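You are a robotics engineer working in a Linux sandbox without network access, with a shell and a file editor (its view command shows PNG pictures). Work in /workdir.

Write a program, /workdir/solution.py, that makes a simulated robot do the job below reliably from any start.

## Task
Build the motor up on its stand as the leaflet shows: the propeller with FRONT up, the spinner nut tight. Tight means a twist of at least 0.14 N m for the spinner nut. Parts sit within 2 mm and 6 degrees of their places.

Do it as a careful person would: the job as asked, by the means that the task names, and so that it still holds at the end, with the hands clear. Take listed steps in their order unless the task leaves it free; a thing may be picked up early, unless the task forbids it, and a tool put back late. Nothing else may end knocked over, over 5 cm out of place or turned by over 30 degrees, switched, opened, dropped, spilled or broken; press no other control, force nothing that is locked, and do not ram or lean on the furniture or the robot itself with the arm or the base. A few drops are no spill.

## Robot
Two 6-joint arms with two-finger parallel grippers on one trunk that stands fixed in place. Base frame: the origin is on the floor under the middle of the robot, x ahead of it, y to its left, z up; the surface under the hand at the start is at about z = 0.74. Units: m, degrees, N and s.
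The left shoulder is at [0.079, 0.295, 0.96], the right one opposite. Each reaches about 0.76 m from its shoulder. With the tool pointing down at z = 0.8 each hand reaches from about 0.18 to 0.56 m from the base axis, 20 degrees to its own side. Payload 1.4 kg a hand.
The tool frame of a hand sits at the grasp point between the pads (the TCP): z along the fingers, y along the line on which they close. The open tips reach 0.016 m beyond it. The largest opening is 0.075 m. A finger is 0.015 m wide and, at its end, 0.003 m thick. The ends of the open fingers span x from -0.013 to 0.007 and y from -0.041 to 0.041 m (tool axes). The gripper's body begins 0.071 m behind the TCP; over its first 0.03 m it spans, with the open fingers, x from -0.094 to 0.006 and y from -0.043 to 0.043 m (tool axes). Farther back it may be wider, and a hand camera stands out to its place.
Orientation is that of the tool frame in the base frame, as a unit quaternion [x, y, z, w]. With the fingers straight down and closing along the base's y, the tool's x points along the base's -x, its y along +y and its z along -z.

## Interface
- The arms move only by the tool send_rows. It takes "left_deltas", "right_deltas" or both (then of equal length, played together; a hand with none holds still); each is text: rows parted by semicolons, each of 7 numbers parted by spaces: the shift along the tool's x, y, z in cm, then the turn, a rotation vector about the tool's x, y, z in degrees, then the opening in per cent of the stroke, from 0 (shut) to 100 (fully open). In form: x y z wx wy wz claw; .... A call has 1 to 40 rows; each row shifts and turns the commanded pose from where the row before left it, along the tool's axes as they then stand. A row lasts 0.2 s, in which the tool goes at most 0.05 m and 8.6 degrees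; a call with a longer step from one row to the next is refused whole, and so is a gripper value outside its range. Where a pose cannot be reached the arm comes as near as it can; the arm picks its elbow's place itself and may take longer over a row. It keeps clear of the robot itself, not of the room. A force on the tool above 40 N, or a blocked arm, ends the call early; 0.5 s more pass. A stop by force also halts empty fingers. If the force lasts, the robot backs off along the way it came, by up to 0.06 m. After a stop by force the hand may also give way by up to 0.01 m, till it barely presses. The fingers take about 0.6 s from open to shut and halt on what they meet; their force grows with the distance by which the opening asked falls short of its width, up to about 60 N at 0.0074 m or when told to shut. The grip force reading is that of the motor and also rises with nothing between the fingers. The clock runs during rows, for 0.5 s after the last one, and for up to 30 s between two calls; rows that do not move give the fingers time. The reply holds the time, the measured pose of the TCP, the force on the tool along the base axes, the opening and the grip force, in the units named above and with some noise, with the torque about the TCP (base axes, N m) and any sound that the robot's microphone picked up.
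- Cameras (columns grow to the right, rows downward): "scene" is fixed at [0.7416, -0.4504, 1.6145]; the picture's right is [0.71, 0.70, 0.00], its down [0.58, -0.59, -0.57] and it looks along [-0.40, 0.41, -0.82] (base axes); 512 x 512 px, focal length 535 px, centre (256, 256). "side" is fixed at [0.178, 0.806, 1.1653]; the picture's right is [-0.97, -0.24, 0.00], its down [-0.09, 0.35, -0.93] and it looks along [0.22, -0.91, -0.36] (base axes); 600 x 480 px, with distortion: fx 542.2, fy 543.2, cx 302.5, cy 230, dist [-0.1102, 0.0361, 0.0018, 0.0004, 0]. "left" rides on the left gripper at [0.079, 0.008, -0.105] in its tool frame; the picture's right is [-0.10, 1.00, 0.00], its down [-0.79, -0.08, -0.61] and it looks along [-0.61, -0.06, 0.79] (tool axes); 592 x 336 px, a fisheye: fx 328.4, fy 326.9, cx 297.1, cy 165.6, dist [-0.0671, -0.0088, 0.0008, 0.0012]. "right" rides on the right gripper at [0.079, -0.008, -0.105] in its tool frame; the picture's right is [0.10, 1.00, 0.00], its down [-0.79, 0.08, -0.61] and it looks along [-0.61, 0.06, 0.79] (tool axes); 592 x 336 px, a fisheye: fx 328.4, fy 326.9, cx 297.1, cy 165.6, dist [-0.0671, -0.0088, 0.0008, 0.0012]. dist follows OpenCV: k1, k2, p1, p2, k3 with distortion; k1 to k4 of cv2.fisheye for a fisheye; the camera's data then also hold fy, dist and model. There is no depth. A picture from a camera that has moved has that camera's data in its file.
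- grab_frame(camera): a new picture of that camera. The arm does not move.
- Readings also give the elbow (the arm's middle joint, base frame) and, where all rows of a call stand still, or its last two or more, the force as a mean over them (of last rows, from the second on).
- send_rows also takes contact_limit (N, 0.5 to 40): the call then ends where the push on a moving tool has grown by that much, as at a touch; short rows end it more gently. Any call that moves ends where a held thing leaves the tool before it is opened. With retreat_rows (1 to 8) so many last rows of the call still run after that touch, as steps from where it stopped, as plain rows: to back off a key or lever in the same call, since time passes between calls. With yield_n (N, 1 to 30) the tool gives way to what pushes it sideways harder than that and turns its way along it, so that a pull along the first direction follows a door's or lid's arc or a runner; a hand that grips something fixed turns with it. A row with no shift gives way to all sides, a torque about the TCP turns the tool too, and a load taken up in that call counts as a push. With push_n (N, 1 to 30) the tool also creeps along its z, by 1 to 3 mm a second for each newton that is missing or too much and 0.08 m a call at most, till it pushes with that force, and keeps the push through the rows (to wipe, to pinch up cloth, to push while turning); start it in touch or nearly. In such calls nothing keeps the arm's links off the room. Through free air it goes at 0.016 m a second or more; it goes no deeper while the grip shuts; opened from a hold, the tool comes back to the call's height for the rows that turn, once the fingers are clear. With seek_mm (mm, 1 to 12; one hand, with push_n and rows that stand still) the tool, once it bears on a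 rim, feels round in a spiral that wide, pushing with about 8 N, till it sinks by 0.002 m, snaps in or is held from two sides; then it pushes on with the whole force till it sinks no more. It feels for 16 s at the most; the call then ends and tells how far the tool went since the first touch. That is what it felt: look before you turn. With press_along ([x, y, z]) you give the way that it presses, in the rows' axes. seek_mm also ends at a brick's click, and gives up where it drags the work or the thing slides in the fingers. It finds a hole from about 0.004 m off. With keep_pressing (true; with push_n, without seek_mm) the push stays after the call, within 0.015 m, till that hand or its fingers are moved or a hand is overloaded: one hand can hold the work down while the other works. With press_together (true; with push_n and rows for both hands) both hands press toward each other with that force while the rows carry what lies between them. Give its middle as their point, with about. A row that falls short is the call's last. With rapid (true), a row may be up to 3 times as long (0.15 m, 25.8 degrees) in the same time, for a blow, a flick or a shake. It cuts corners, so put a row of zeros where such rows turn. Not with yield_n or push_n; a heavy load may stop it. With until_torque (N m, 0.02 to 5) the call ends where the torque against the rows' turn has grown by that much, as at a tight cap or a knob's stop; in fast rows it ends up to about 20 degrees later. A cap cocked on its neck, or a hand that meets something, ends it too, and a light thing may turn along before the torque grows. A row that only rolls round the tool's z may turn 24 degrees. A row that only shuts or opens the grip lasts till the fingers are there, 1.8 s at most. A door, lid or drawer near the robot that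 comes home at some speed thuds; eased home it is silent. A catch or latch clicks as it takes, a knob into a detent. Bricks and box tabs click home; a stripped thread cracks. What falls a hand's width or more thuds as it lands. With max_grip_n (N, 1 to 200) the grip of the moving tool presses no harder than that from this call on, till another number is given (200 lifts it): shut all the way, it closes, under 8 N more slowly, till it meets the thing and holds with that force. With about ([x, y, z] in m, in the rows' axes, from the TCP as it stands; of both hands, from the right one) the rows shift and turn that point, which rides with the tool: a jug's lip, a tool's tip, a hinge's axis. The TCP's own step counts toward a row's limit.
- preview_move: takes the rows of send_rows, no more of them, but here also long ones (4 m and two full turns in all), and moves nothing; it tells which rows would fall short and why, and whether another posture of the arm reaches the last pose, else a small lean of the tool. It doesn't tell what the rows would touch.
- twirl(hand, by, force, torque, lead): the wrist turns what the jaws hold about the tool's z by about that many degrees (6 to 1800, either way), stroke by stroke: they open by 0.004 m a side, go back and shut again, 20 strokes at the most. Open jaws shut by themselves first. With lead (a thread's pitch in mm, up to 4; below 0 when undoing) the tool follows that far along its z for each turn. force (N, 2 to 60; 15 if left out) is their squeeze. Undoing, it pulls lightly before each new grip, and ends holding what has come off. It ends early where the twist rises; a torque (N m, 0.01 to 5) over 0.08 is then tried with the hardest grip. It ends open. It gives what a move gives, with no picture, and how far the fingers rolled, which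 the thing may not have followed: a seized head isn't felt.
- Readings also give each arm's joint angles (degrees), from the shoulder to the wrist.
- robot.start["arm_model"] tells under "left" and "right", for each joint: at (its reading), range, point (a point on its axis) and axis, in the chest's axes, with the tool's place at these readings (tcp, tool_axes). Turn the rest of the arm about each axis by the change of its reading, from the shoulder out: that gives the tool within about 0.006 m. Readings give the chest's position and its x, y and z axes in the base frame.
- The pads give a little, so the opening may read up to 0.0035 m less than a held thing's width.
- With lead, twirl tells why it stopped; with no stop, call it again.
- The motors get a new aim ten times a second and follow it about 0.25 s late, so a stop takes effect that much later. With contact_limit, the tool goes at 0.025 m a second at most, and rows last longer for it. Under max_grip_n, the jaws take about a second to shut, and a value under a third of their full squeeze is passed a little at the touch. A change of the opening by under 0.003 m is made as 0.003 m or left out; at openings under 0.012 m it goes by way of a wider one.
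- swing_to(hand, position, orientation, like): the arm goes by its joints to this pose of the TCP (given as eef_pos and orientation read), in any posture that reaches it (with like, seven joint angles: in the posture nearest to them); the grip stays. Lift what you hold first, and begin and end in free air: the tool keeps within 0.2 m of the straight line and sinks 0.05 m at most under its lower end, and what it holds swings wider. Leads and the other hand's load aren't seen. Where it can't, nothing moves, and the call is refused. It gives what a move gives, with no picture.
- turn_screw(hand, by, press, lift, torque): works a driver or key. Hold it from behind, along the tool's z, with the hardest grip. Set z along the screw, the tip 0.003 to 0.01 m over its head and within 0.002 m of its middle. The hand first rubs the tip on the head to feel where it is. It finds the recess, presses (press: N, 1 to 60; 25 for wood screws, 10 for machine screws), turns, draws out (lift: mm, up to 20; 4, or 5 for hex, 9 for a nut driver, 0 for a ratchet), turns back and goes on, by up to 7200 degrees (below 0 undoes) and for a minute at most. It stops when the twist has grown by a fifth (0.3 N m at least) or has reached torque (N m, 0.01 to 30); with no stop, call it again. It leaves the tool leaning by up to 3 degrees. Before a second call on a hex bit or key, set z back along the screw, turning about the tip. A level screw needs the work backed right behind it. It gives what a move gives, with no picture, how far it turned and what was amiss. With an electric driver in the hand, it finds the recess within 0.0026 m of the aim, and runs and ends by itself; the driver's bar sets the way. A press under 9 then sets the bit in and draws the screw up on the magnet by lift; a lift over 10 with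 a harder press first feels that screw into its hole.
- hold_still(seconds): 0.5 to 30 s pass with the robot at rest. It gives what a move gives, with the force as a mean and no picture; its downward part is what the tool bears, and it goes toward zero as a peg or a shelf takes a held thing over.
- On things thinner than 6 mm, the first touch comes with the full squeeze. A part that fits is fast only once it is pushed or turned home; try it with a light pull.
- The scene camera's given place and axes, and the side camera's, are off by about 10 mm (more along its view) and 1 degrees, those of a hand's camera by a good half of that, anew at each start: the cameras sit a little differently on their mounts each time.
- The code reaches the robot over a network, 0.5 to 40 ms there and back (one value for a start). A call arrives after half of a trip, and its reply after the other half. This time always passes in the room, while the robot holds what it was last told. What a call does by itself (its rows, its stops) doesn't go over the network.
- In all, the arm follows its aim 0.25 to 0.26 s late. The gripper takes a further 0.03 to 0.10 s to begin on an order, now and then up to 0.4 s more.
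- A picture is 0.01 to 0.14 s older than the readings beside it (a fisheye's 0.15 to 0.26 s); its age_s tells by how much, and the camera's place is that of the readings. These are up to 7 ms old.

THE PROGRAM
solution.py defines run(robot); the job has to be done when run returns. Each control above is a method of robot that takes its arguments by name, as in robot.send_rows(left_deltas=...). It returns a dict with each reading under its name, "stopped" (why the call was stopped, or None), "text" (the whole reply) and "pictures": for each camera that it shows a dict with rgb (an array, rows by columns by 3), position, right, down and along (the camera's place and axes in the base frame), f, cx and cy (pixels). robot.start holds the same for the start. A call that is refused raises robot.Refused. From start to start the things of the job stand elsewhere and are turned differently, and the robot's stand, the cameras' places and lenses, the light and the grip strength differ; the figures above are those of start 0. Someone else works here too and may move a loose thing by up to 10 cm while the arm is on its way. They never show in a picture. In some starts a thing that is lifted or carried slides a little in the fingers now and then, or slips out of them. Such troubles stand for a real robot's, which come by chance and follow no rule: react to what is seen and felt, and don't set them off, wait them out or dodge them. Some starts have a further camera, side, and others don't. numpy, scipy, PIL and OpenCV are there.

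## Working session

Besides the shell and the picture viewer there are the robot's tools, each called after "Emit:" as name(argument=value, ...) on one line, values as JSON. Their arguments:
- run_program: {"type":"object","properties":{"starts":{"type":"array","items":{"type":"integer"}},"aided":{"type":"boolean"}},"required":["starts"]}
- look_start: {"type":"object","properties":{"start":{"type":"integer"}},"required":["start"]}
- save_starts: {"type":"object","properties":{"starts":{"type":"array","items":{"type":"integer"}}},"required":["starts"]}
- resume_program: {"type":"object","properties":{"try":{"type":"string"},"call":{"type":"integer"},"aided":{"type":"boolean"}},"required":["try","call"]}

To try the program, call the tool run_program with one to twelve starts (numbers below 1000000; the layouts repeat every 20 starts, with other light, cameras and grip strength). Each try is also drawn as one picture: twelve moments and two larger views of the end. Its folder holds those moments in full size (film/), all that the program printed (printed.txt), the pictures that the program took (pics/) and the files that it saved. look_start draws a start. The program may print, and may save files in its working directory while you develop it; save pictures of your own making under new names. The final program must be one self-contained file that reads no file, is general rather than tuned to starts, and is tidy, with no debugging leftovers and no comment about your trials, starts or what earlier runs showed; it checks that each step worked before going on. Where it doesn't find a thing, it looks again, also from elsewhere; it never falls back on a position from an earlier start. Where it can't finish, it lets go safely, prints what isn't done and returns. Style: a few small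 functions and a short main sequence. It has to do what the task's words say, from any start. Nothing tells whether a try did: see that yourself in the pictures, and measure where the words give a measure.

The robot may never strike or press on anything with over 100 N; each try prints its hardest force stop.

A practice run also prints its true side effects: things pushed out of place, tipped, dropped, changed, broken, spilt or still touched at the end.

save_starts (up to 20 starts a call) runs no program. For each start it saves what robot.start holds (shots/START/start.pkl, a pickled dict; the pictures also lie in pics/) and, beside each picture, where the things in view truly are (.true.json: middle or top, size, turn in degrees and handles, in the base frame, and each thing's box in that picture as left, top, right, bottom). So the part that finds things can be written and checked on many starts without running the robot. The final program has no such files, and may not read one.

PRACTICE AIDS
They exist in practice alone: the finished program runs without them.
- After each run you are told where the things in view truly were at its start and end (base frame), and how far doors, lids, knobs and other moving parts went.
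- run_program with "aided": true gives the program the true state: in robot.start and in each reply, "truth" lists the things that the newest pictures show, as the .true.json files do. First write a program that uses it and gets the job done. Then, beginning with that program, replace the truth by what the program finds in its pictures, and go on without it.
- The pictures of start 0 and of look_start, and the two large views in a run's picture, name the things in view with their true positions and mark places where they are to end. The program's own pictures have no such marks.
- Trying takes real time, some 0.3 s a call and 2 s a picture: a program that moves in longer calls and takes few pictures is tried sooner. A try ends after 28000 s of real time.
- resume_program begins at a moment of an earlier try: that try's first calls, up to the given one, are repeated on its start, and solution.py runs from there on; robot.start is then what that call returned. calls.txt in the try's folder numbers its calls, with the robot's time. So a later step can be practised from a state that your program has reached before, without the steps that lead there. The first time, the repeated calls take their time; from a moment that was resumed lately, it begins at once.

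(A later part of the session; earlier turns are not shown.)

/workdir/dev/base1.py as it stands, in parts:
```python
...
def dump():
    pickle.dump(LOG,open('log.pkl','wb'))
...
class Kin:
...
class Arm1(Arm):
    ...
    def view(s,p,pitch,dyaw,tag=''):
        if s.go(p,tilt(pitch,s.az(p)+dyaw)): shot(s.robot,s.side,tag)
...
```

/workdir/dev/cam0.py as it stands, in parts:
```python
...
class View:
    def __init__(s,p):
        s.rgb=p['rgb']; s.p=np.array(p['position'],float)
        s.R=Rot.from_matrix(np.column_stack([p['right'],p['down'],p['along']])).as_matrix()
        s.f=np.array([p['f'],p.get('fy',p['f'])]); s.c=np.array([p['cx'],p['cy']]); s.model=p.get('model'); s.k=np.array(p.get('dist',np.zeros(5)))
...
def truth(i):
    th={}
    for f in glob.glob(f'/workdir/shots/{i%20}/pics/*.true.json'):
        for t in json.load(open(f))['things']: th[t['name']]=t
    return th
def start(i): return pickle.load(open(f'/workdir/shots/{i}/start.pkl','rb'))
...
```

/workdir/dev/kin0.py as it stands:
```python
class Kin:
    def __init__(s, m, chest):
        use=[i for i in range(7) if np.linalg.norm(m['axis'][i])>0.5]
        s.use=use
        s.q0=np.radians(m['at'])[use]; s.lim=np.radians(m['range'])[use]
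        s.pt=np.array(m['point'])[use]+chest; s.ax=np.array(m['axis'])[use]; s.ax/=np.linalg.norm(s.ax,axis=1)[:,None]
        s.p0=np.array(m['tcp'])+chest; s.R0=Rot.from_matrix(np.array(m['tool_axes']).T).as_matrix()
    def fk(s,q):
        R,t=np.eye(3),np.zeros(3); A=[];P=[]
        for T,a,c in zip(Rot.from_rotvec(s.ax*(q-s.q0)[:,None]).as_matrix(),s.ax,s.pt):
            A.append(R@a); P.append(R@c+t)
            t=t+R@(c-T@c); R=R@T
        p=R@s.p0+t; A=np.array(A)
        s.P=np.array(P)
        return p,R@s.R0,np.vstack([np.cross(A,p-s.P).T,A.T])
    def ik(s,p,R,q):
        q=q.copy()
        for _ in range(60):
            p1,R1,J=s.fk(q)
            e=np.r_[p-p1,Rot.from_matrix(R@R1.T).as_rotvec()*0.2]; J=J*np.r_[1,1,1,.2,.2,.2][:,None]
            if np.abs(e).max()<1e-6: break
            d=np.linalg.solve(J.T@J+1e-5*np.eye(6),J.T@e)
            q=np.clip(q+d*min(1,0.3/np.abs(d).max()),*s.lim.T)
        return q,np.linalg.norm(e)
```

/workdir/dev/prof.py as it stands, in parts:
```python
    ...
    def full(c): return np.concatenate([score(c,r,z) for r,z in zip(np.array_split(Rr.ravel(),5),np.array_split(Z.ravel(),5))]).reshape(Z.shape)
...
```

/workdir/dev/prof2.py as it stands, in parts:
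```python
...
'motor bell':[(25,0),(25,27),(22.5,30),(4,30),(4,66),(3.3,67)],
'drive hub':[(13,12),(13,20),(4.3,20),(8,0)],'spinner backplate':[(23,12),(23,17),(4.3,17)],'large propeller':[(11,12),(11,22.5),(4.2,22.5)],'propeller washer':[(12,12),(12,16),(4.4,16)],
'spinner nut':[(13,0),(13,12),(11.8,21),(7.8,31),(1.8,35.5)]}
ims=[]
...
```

View /workdir/view/a.png

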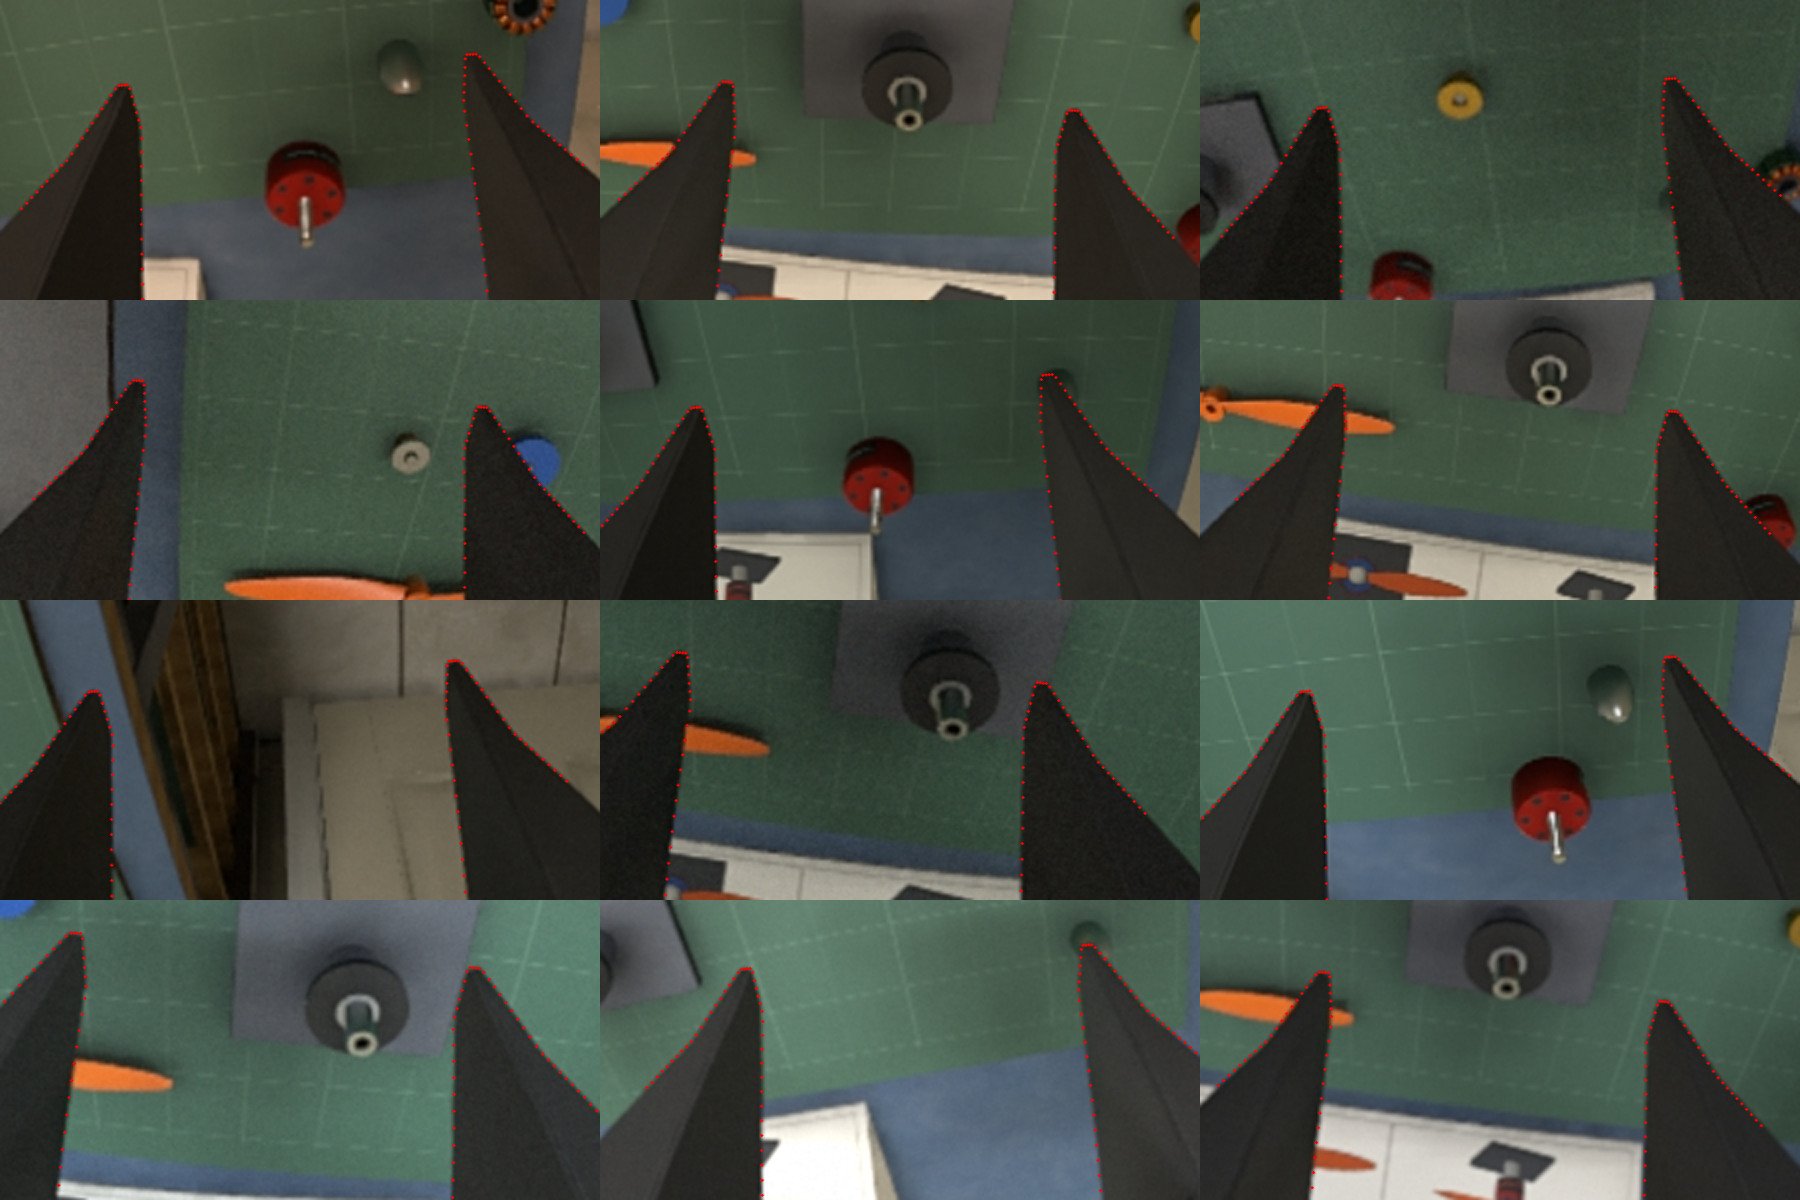

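```bash
mkdir -p /workdir/src; cd /workdir/src; export OMP_NUM_THREADS=1; cat > a_vision.py <<'EOF'
"""Builds the motor up on its stand: stator, bell, drive hub, backplate, propeller, washer, nut.

All places are in the board's frame: z = 0 on its top, x and y along its printed grid. The grid
tells the true pose of a hand camera in each picture, which corrects the arm's own readings.
Lengths are in metres; poses are 4 x 4 matrices.
"""
from dataclasses import dataclass
from functools import cached_property

import cv2
import numpy as np
from scipy import ndimage
from scipy.spatial.transform import Rotation

MM = 0.001
GRID = 0.05
BOARD_HEIGHT = 0.752
UP = np.array([0.0, 0.0, 1.0])


# ---------------------------------------------------------------- the parts

@dataclass(frozen=True)
class Shape:
    """A round thing. Its pieces, bottom first, are convex stacks of (radius, height) rings in mm."""
    name: str
    colour: str
    pieces: tuple
    marks: tuple = ()     # rings that show on top faces
    rest: float = 0.0     # height of its foot where it is laid out

    @property
    def radius(self):
        return max(r for r, _ in self.pieces[0]) * MM

    @property
    def height(self):
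        return self.pieces[0][-1][1] * MM


SHAFT = ((3.9, 30), (3.9, 66.2), (3.3, 67))
STAND = Shape('stand', 'black', (((25, 50), (25, 56)), ((10, 58),), ((7, 58), (7, 82.7), (6, 84))),
              ((3, 83.6),))
STATOR = Shape('stator', 'copper', (((20.1, 2), (20.1, 20), (17.5, 21.7)),), ((11, 22), (7.2, 21.6)))
BELL = Shape('bell', 'red', (((25, 0), (25, 27.5), (22.6, 30)), SHAFT), ((22.6, 30),))
HUB = Shape('drive hub', 'yellow', (((13, 0), (13, 7.8)),), ((12.8, 8), (4.4, 7.8)), 0.012)
BACKPLATE = Shape('backplate', 'blue', (((23, 0), (23, 4.8)),), ((22.8, 5), (4.4, 4.8)), 0.012)
PROPELLER = Shape('propeller', 'orange', (((11.1, 0), (11.1, 10.5)),), ((11, 10.5), (4.2, 10.5)), 0.012)
WASHER = Shape('washer', 'metal', (((12, 0), (12, 3.8)),), ((11.9, 3.9), (4.5, 3.9)), 0.012)
NUT = Shape('spinner nut', 'metal',
            (((12.6, 0), (12.8, 12), (11.8, 21), (9.9, 27), (7.6, 31), (4.6, 34), (1.8, 35.4)),))


# ---------------------------------------------------------------- geometry

def unit(v):
    return v / (np.linalg.norm(v, axis=-1, keepdims=True) + 1e-12)


def pose(position=(0, 0, 0), turn=(0, 0, 0)):
    """A pose from a position and a rotation vector or matrix."""
    result = np.eye(4)
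    result[:3, :3] = turn if np.ndim(turn) == 2 else Rotation.from_rotvec(turn).as_matrix()
    result[:3, 3] = position
    return result


def inverse(a):
    return pose(-a[:3, 3] @ a[:3, :3], a[:3, :3].T)


def apply(a, points):
    return np.asarray(points) @ a[:3, :3].T + a[:3, 3]


def moved(a, shift=(0, 0, 0), turn=(0, 0, 0), about=None):
    """The pose turned about a point (its own origin if none is given), then shifted."""
    about = a[:3, 3] if about is None else np.asarray(about)
    return pose(about + shift, turn) @ pose(-about) @ a


def difference(a, b):
    """The shift and the rotation vector that take pose b to pose a."""
    return np.r_[a[:3, 3] - b[:3, 3], Rotation.from_matrix(a[:3, :3] @ b[:3, :3].T).as_rotvec()]


def maximise(score, spread, rounds=10, count=250):
    """Cross-entropy search around zero; score(candidates, fine) rates many candidates at once."""
    rng = np.random.default_rng(0)
    mean, cov = np.zeros(len(spread)), np.eye(len(spread))
    for step in range(rounds):
        tried = rng.multivariate_normal(mean, cov, count * (4 if step == 0 else 1))
        best = tried[np.argsort(-score(tried * spread, step >= rounds // 3))[:count // 10]]
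        mean, cov = best.mean(0), 1.4 * np.cov(best.T) + 0.03 * cov
    return mean * spread


def displaced(points, moves, about):
    """The points under each of many moves (shift, rotation vector) about one point."""
    turns = Rotation.from_rotvec(moves[:, 3:]).as_matrix()
    return (points - about) @ turns.transpose(0, 2, 1) + (about + moves[:, :3])[:, None]


# ---------------------------------------------------------------- pictures

def sample(image, pixels):
    pixels = pixels.astype(np.float32)
    return cv2.remap(image, pixels[..., 0], pixels[..., 1], cv2.INTER_CUBIC)


def ramp(value, low, high):
    return np.clip((value - low) / (high - low), 0, 1)


class View:
    """A picture of a hand's fisheye camera, with that camera's pose."""

    def __init__(self, picture):
        self.rgb = picture['rgb'].astype(np.float32)
        axes = np.column_stack([picture['right'], picture['down'], picture['along']])
        self.pose = pose(picture['position'], Rotation.from_matrix(axes).as_matrix())
        self.focal = np.array([picture['f'], picture.get('fy', picture['f'])])
        self.centre = np.array([picture['cx'], picture['cy']])
        self.lens = np.r_[np.asarray(picture['dist'])[::-1], 1.0]
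        self.grippers = []    # (tool pose, opening) of the hands that may hide things
        self.on_grid = False

    def project(self, points):
        local = (points - self.pose[:3, 3]) @ self.pose[:3, :3]
        off_axis = np.hypot(local[..., 0], local[..., 1]) + 1e-12
        angle = np.minimum(np.arctan2(off_axis, local[..., 2]), 1.5)
        scale = angle * np.polyval(self.lens, angle ** 2) / off_axis
        return local[..., :2] * scale[..., None] * self.focal + self.centre

    def rays(self, pixels):
        """Unit directions in the camera's axes."""
        flat = (pixels - self.centre) / self.focal
        angle = bent = np.linalg.norm(flat, axis=-1, keepdims=True)
        for _ in range(8):
            angle = bent / np.polyval(self.lens, angle ** 2)
        return np.concatenate([unit(flat) * np.sin(angle), np.cos(angle)], -1)

    def shows(self, points):
        """Which points lie in the picture and not behind a gripper."""
        pixels = self.project(points)
        seen = np.all((pixels > 3) & (pixels < np.array(self.rgb.shape[1::-1]) - 4), axis=-1)
        sight = points[:, None] + unit(self.pose[:3, 3] - points)[:, None] * (
            np.linalg.norm(self.pose[:3, 3] - points, axis=1)[:, None] * np.linspace(0, 0.95, 120) ** 2)[..., None]
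        for tool, opening in self.grippers:
            seen &= ~in_gripper(apply(inverse(tool), sight), opening).any(1)
        return seen

    @cached_property
    def tints(self):
        """Logarithms of red, of blue over green and of brightness, all relative to the board's."""
        r, g, b = np.log(cv2.GaussianBlur(self.rgb, (0, 0), 1.2) + 4).transpose(2, 0, 1)
        board = (2 * g - r - b > 0.25) & (g > r) & (g > b) & (g > 3.6)
        return [t - np.median(t[board] if board.any() else t) for t in (r - g, b - g, g)]

    @cached_property
    def colours(self):
        """For each colour, how much each pixel has it (0 to 1)."""
        red, blue, light = self.tints
        grey = ramp(red + blue, 0.08, 0.25) * ramp(red, 0.75, 0.55) * ramp(blue - red, 0.2, 0.08)
        warm = ramp(red, 0.55, 0.75) * ramp(red, 1.6, 1.35) * ramp(blue, 0.1, -0.1)
        return {
            'green': ramp(np.hypot(red, blue), 0.22, 0.12) * ramp(light, -1.0, -0.7),
            'black': grey * ramp(light, 0.35, 0.1),
            'metal': grey * ramp(light, -0.45, -0.15),
            'red': ramp(red, 0.8, 1.1) * ramp(blue, -0.35, -0.15),
            'orange': warm,
            'copper': warm,
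            'yellow': ramp(red, 0.15, 0.3) * ramp(red, 0.8, 0.65) * ramp(blue, -0.25, -0.45),
            'blue': ramp(blue, 0.38, 0.52) * ramp(red, 0.4, 0.25),
        }

    @cached_property
    def edges(self):
        """Coarse and fine maps of edge strength, as vectors at twice the edge normal's angle."""
        gx, gy = (ndimage.gaussian_filter(self.rgb, (0.9, 0.9, 0), order=o) for o in ((0, 1, 0), (1, 0, 0)))
        doubled = np.dstack([(gx * gx - gy * gy).sum(2), (2 * gx * gy).sum(2)])
        strength = np.sqrt(np.linalg.norm(doubled, axis=2))
        around = cv2.GaussianBlur(strength, (0, 0), 4) + 1.5 * np.median(strength)
        fine = unit(doubled) * np.sqrt(strength / around)[..., None] / 1.5
        return cv2.GaussianBlur(fine, (0, 0), 1.5), fine


def in_gripper(points, opening):
    """Which points (tool axes) lie in a finger or the gripper's body, with a little margin."""
    x, y, back = points[..., 0], np.abs(points[..., 1]) - opening / 2, 0.017 - points[..., 2]
    finger = (back > 0) & (x > -0.008 - 0.72 * back) & (y > -0.0005) & (y < 0.004 + 0.1 * back + 4 * back ** 2)
    body = (back > 0.078) & (x > -0.12)
    return (finger | body) & (x < 0.008) & (y < 0.026) & (back < 0.25)


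# ---------------------------------------------------------------- the camera on its mount

FINGER_OUTLINE = np.array([(-37.8, 0, -29), (-6.2, 0, 16), (6.9, 0, 16), (6.9, 2.7, 16),
                           (6.7, 7.3, -9.7), (6.7, 13.5, -25)]) * MM


def find_mount(view, nominal, opening):
    """The camera's true pose in the tool's frame, from the outline of the dark fingers."""
    view.pose = nominal
    points, ahead = [], []
    for side in (-1, 1):
        corners = (FINGER_OUTLINE + [0, opening / 2, 0]) * [1, side, 1]
        for a, b, count in zip(corners, corners[1:], (16, 6, 4, 10, 10)):
            points += [a + (b - a) * (i + 0.5) / count for i in range(count)]
            ahead += [unit(b - a) * side * 1e-4] * count
    points = np.array(points)
    normals = unit(view.project(points + ahead) - view.project(points))[:, ::-1] * [1, -1]
    slopes = [np.dstack([ndimage.gaussian_filter(view.rgb[..., 1], blur, order=o) for o in ((0, 1), (1, 0))])
              for blur in (2.5, 0.9)]
    slopes = [s / np.sqrt(np.linalg.norm(s, axis=2, keepdims=True) + 0.5) for s in slopes]

    def score(moves, fine):
        pixels = view.project(displaced(points, moves, np.zeros(3)))
        return (sample(slopes[fine], pixels) * normals).sum(-1).mean(1) - 100 * (moves[:, 3:] ** 2).sum(1)

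    move = maximise(score, np.array([8, 5, 8, 5, 5, 5]) * 1e-3, rounds=14, count=1000)
    return inverse(pose(move[:3], move[3:])) @ nominal


# ---------------------------------------------------------------- the camera over the grid

def grid_points(view):
    """Pixels on the board's thin bright lines, their normals and their weights."""
    grey = np.log(view.rgb @ np.float32([0.3, 0.55, 0.15]) + 8)
    gx, gy, gxx, gyy, gxy = (ndimage.gaussian_filter(grey, 1.2, order=o)
                             for o in ((0, 1), (1, 0), (0, 2), (2, 0), (1, 1)))
    split = np.hypot((gxx - gyy) / 2, gxy)
    bend = split - (gxx + gyy) / 2
    angle = 0.5 * np.arctan2(-2 * gxy, gyy - gxx)
    normal = np.dstack([np.cos(angle), np.sin(angle)])
    to_crest = normal * ((gx * normal[..., 0] + gy * normal[..., 1]) / np.maximum(bend, 1e-9))[..., None]
    board = ndimage.binary_erosion(view.colours['green'] > 0.3, iterations=4)
    noise = np.median(split[board]) if board.any() else 1.0
    crest = board & (np.abs(to_crest).max(2) <= 0.5) & (bend > 4 * noise) & (split > 1.8 * noise)
    return np.argwhere(crest)[:, ::-1] + to_crest[crest], normal[crest], np.minimum(bend[crest] / noise / 10, 1)


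def on_board(camera, rays):
    """Where rays (camera axes) meet the board's plane."""
    world = rays @ camera[:3, :3].T
    return camera[:2, 3] - world[:, :2] * camera[2, 3] / np.minimum(world[:, 2:], -1e-3)


def search_grid(camera, rays, across, pivot):
    """A rough camera pose from one that is some degrees off: the one that makes the lines most regular."""
    def waves(moves):
        turns = Rotation.from_rotvec(moves[:, :3]).as_matrix()
        eye = pivot + turns @ (camera[:3, 3] - pivot) + moves[:, 3:] * UP
        world = rays @ (turns @ camera[:3, :3]).transpose(0, 2, 1)
        place = eye[:, across] - world[:, np.arange(len(rays)), across] * eye[:, 2:] / np.minimum(world[..., 2], -1e-3)
        return np.exp(2j * np.pi * place / GRID) @ np.eye(2)[across]

    move = maximise(lambda moves, _: np.abs(waves(moves)).sum(1), np.array([0.05, 0.05, 0.05, 0.008]), 6, 1000)
    shift = -np.angle(waves(move[None])[0]) * GRID / (2 * np.pi)
    return moved(camera, np.r_[shift, move[3]], move[:3], pivot)


def fit_grid(view, pivot, rough):
    """Corrects view.pose by the grid. Returns how sure that is (an information matrix), or None."""
    pixels, normals, weights = grid_points(view)
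    rays = view.rays(pixels)
    places = on_board(view.pose, rays)
    along = np.abs(unit(on_board(view.pose, view.rays(pixels + normals[:, ::-1] * [1, -1])) - places))
    across = along.argmin(1)
    pixel_size = np.abs(on_board(view.pose, view.rays(pixels + normals)) - places)[np.arange(len(rays)), across]
    usable = (along.min(1) < 0.42) & (pixel_size < 0.003) & (pixel_size > 1e-5)
    if usable.sum() < 150:
        return None
    rays, across, pixel_size, weights = (a[usable] for a in (rays, across, pixel_size, weights))
    some = slice(None, None, len(rays) // 400 + 1)
    camera = search_grid(view.pose, rays[some], across[some], pivot) if rough else view.pose

    def misses(move):
        place = on_board(moved(camera, move[:3], move[3:], pivot), rays)[np.arange(len(rays)), across]
        return ((place + GRID / 2) % GRID - GRID / 2) / pixel_size

    move = np.zeros(6)
    for width in (20, 16, 12, 9, 6, 4, 3, 2, 1.5, 1.5, 1.5):
        miss = misses(move)
        slope = np.column_stack([misses(move + step) - miss for step in np.eye(6) * 1e-6]) / 1e-6
        weight = weights * ramp((miss / width) ** 2, 1, 0) ** 2 * (np.abs(slope).max(1) < 1e5)
        information = slope.T @ (slope * weight[:, None])
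        move -= np.linalg.solve(information + 1e4 * width * np.eye(6), slope.T @ (weight * miss))
    hits = np.abs(misses(move)) < 1
    view.stats = (len(hits), round(hits.mean(), 2), np.bincount(across[hits], minlength=2))  #DBG
    if hits.mean() < 0.55 or np.bincount(across[hits], minlength=2).min() < 30:
        return None
    view.pose, view.on_grid = moved(camera, move[:3], move[3:], pivot), True
    return information


# ---------------------------------------------------------------- parts in pictures

def ring(radius, height, count=72):
    angle = np.linspace(0, 2 * np.pi, count, endpoint=False)
    return np.column_stack([radius * np.cos(angle), radius * np.sin(angle), np.full(count, height)]) * MM


def resampled(loop, spacing):
    """Evenly spaced points along a closed loop."""
    loop = np.vstack([loop, loop[:1]])
    length = np.r_[0, np.cumsum(np.linalg.norm(np.diff(loop, axis=0), axis=1))]
    at = np.linspace(0, length[-1], max(12, int(length[-1] / spacing)), endpoint=False)
    return np.column_stack([np.interp(at, length, column) for column in loop.T])


class Outline:
    """The edges that a shape at about a given pose shows in a view."""

    def __init__(self, shape, view, where, spacing=1.2 * MM):
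        self.shape, self.view, self.about = shape, view, apply(where, UP * shape.height / 2)
        loops, hulls = [], []
        for piece in shape.pieces:
            points = apply(where, np.vstack([ring(*r) for r in piece]))
            pixels = view.project(points).astype(np.float32)
            order = cv2.convexHull(pixels, returnPoints=False)[:, 0]
            loops.append((points[order], piece[-1][1]))
            hulls.append((pixels[order], piece[-1][1]))
        loops += [(apply(where, ring(*mark)), mark[1]) for mark in shape.marks]
        rows = []
        for index, (loop, top) in enumerate(loops):
            points = resampled(loop, spacing)
            pixels = view.project(points)
            normals = unit(np.roll(pixels, -1, 0) - np.roll(pixels, 1, 0))[:, ::-1] * [1, -1]
            free = [all(cv2.pointPolygonTest(hull, tuple(p), False) < 0 for hull, high in hulls if high > top + 1)
                    for p in pixels]
            rows.append(np.column_stack([points, normals, np.full(len(points), index)])[free])
        rows = np.vstack(rows)
        seen = view.shows(rows[:, :3])
        self.share = seen.mean()
        self.points, self.normals, self.rim = rows[seen, :3], rows[seen, 3:5], rows[seen, 5] == 0

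    def rate(self, moves, fine):
        """For each move, how well the edges fit and how well the colour does."""
        pixels = self.view.project(displaced(np.vstack([self.points, self.about]), moves, self.about))
        pixels, middle = pixels[:, :-1], pixels[:, -1:]
        nx, ny = self.normals.T
        edge = (sample(self.view.edges[fine], pixels) * np.column_stack([nx * nx - ny * ny, 2 * nx * ny])).sum(-1)
        colour, rim = self.view.colours[self.shape.colour], pixels[:, self.rim]
        middle = rim.mean(1, keepdims=True)
        inside = sum(sample(colour, middle + (rim - middle) * k).mean(1) for k in (0.5, 0.8)) / 2
        outside = sample(colour, middle + (rim - middle) * 1.25).mean(1)
        return edge.mean(1), inside - (outside if self.shape is not STAND else 0.3)


def outlines(shape, views, where, **options):
    found = [Outline(shape, view, where, **options) for view in views]
    return [o for o in found if o.share > 0.3 and o.rim.sum() > 5]


def rating(seen, moves, fine, colour_weight):
    rates = [o.rate(moves, fine) for o in seen]
    return np.average([edge + colour_weight * colour for edge, colour in rates], 0, [o.share for o in seen])


def refine(shape, views, where, spread):
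    """The best pose near the given one, and its (edge, colour) fit.

    spread: how far off the given one may be, in mm sideways, mm in height and degrees of tilt.
    """
    side, up, tilt = spread[0] * MM, spread[1] * MM, np.radians(spread[2])
    spread = np.array([side, side, up, tilt, tilt, 0])
    for limit in (np.inf, 1):
        seen = outlines(shape, views, where)
        if not seen:
            return where, np.zeros(2)
        move = maximise(lambda moves, fine: rating(seen, moves, fine or limit == 1, 0.1 if fine else 0.6),
                        np.minimum(spread, limit * np.array([MM, MM, MM, 0.03, 0.03, 1])))
        where = moved(where, move[:3], move[3:], seen[0].about)
    return where, np.average([o.rate(move[None], True) for o in seen], 0, [o.share for o in seen])[:, 0]


def candidates(shape, views, centre, reach):
    """Upright poses within reach of a centre at which the shape may stand, best first."""
    tile = 0.03
    steps = np.arange(-tile / 2, tile / 2, 2 * MM)
    moves = np.array([(x, y, 0, 0, 0, 0) for x in steps for y in steps])
    found = []
    for x, y in np.ndindex(*(2 * np.ceil(np.array(reach) / tile).astype(int) + 1)):
        place = np.r_[centre[:2] + (np.array([x, y]) - np.ceil(np.array(reach) / tile)) * tile, shape.rest]
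        tops = (place + UP * 0.7 * shape.height + moves[:, :3])[None]
        if max(sample(v.colours[shape.colour], v.project(tops)).mean() for v in views) > 0.03:
            seen = outlines(shape, views, pose(place), spacing=3 * MM)
            if seen:
                rates = rating(seen, moves, False, 0.6) * min(1.0, 0.5 + 0.3 * sum(o.share for o in seen))
                found.append((rates.max(), pose(place + moves[rates.argmax(), :3])))
    return [where for _, where in sorted(found, key=lambda f: -f[0])]
EOF
cat > ../dev/t1.py <<'EOF'
import sys,time; sys.path.insert(0,'/workdir/src')
from cam0 import start,truth,Kin
from a_vision import *
np.set_printoptions(precision=2,suppress=True,linewidth=170)
import pickle
out={}
for i in range(20):
    s=start(i); T=truth(i); b=np.array(T['drive hub']['centre'])+[.03,-.19,0]; b[2]=.752
    out[i]=[]
    for h in ('left','right'):
        v=View(s['pictures'][h]); K=Kin(s['arm_model'][h],np.array([0,0,.96])); tool=pose(K.p0,K.R0)
        t0=time.time(); M=find_mount(v,inverse(tool)@v.pose,0.075); tool=moved(tool,-b); v.pose=tool@M; t1=time.time()
        I=fit_grid(v,tool[:3,3],True); d=difference(v.pose@inverse(M),tool)
        print(i,h,I is not None,getattr(v,'stats',0),d[:3]*1000,np.degrees(d[3:]),'%.1f %.1f'%(t1-t0,time.time()-t1))
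        if I is not None: out[i].append((h,v.pose,M))
pickle.dump(out,open('startposes.pkl','wb'))
EOF
cd ../dev; python3 t1.py
```

```text
0 left True (2835, np.float64(0.93), array([1580, 1063])) [0.95 4.13 1.99] [ 1.26  1.44 -0.38] 0.3 0.4
0 right True (3831, np.float64(0.94), array([1869, 1742])) [-2.18  3.38  1.22] [ 1.23 -0.74 -2.29] 0.2 0.4
1 left True (1387, np.float64(0.83), array([708, 445])) [ 0.12 -1.53  1.77] [-0.48 -3.13 -0.06] 0.2 0.4
1 right True (1252, np.float64(0.9), array([680, 447])) [2.58 6.15 2.49] [1.29 1.77 1.68] 0.3 0.4
2 left True (2871, np.float64(0.94), array([1419, 1291])) [-1.13 -2.17  1.28] [-0.87 -1.03  2.09] 0.2 0.3
2 right True (3558, np.float64(0.94), array([2005, 1327])) [  5.55 -11.75   0.72] [-4.75  0.17  1.54] 0.2 0.4
3 left True (960, np.float64(0.94), array([532, 371])) [-1.21  4.16  1.88] [ 0.87 -1.04  0.31] 0.2 0.3
3 right True (1769, np.float64(0.92), array([897, 733])) [ 1.86 -1.17  0.63] [-2.09 -1.35  2.48] 0.3 0.3
4 left True (3143, np.float64(0.92), array([1620, 1266])) [1.3  2.52 1.52] [ 2.09 -0.63  0.92] 0.2 0.4
4 right True (3012, np.float64(0.96), array([1764, 1125])) [ 2.05 -8.51 -0.2 ] [-0.74  2.87 -0.3 ] 0.2 0.3
5 left True (2533, np.float64(0.94), array([1513,  874])) [2.47 7.6  0.45] [ 2.5   1.59 -6.36] 0.2 0.3
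5 right True (3131, np.float64(0.95), array([1876, 1099])) [ 4.37 -3.41 -0.42] [-2.79 -1.31  2.06] 0.2 0.3
6 left True (2173, np.float64(0.87), array([1089,  799])) [ 2.38 -6.37  0.53] [-2.34  1.5  -2.79] 0.3 0.4
6 right True (3156, np.float64(0.95), array([1791, 1220])) [ 5.12 -7.52 -0.93] [-3.77 -0.36  1.39] 0.2 0.3
7 left True (1373, np.float64(0.96), array([775, 543])) [0.72 1.33 2.24] [-0.64 -1.38 -1.91] 0.2 0.2
7 right True (2256, np.float64(0.96), array([1298,  863])) [-2.16  7.04  1.03] [ 1.23 -4.39  0.98] 0.2 0.3
8 left True (2903, np.float64(0.94), array([1410, 1328])) [ 0.53 -0.32  1.67] [-0.97 -1.8   3.68] 0.2 0.3
8 right True (3940, np.float64(0.93), array([2060, 1598])) [ 0.43  0.07 -0.67] [-0.61 -0.53 -0.24] 0.2 0.4
9 left True (2375, np.float64(0.95), array([1270,  994])) [ 0.15 -4.03  1.84] [-2.14 -4.22  5.25] 0.2 0.3
9 right True (1696, np.float64(0.9), array([886, 633])) [-0.97  1.7   1.42] [ 0.85 -1.11 -0.24] 0.2 0.3
10 left True (3173, np.float64(0.93), array([1744, 1192])) [ 0.82 -0.44  2.79] [ 1.61  2.94 -0.63] 0.2 0.3
10 right True (3372, np.float64(0.96), array([1786, 1441])) [-0.74  2.25  0.99] [ 0.51 -1.18 -0.17] 0.2 0.4
11 left True (2224, np.float64(0.93), array([1184,  875])) [-0.69 -4.1   0.56] [-3.04 -5.79  0.02] 0.2 0.3
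11 right True (1855, np.float64(0.86), array([891, 699])) [1.7  2.35 2.24] [0.77 1.77 0.08] 0.2 0.3
12 left True (1687, np.float64(0.91), array([881, 654])) [1.89 8.94 0.78] [1.52 2.56 0.23] 0.2 0.2
12 right True (3379, np.float64(0.95), array([1834, 1375])) [-0.27  0.64  0.95] [ 0.33 -0.71  1.57] 0.2 0.3
13 left True (1859, np.float64(0.91), array([996, 699])) [0.36 1.4  1.37] [ 0.38 -0.31  0.07] 0.2 0.3
13 right True (3660, np.float64(0.92), array([1974, 1393])) [ 2.85 -6.41  1.02] [-0.39  2.31  0.41] 0.2 0.3
14 left True (1797, np.float64(0.94), array([967, 716])) [1.08 4.68 2.09] [1.97 2.8  1.72] 0.2 0.3
14 right True (2049, np.float64(0.95), array([1150,  800])) [-0.4   5.36  2.09] [ 0.4  -3.12  1.53] 0.2 0.2
15 left True (1435, np.float64(0.93), array([745, 593])) [-2.68  7.29  0.72] [ 0.9  -3.07  2.98] 0.3 0.3
15 right True (1384, np.float64(0.94), array([742, 556])) [-0.34 -2.76  1.52] [-0.87 -2.54  1.18] 0.2 0.3
16 left True (2733, np.float64(0.95), array([1415, 1173])) [0.51 1.6  2.06] [0.13 1.3  0.34] 0.3 0.4
16 right True (1466, np.float64(0.97), array([842, 587])) [0.13 0.2  2.3 ] [ 0.15 -2.22 -0.23] 0.3 0.4
17 left True (1417, np.float64(0.93), array([839, 476])) [2.09 2.78 3.12] [ 1.3  -0.74 -2.26] 0.3 0.3
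17 right True (2019, np.float64(0.96), array([1053,  886])) [1.27 2.89 1.23] [ 1.35 -0.7  -2.27] 0.2 0.3
18 left True (1307, np.float64(0.86), array([675, 443])) [0.48 2.08 1.4 ] [ 0.19 -0.51 -0.65] 0.2 0.3
18 right True (2486, np.float64(0.93), array([1410,  895])) [0.16 0.68 0.48] [ 0.22 -0.11  1.4 ] 0.3 0.4
19 left True (2087, np.float64(0.94), array([1172,  781])) [2.41 6.15 1.7 ] [ 1.62  1.66 -1.82] 0.2 0.3
19 right True (2566, np.float64(0.91), array([1378,  953])) [-1.48  3.94  1.28] [ 1.4  -1.04 -0.49] 0.2 0.3
```

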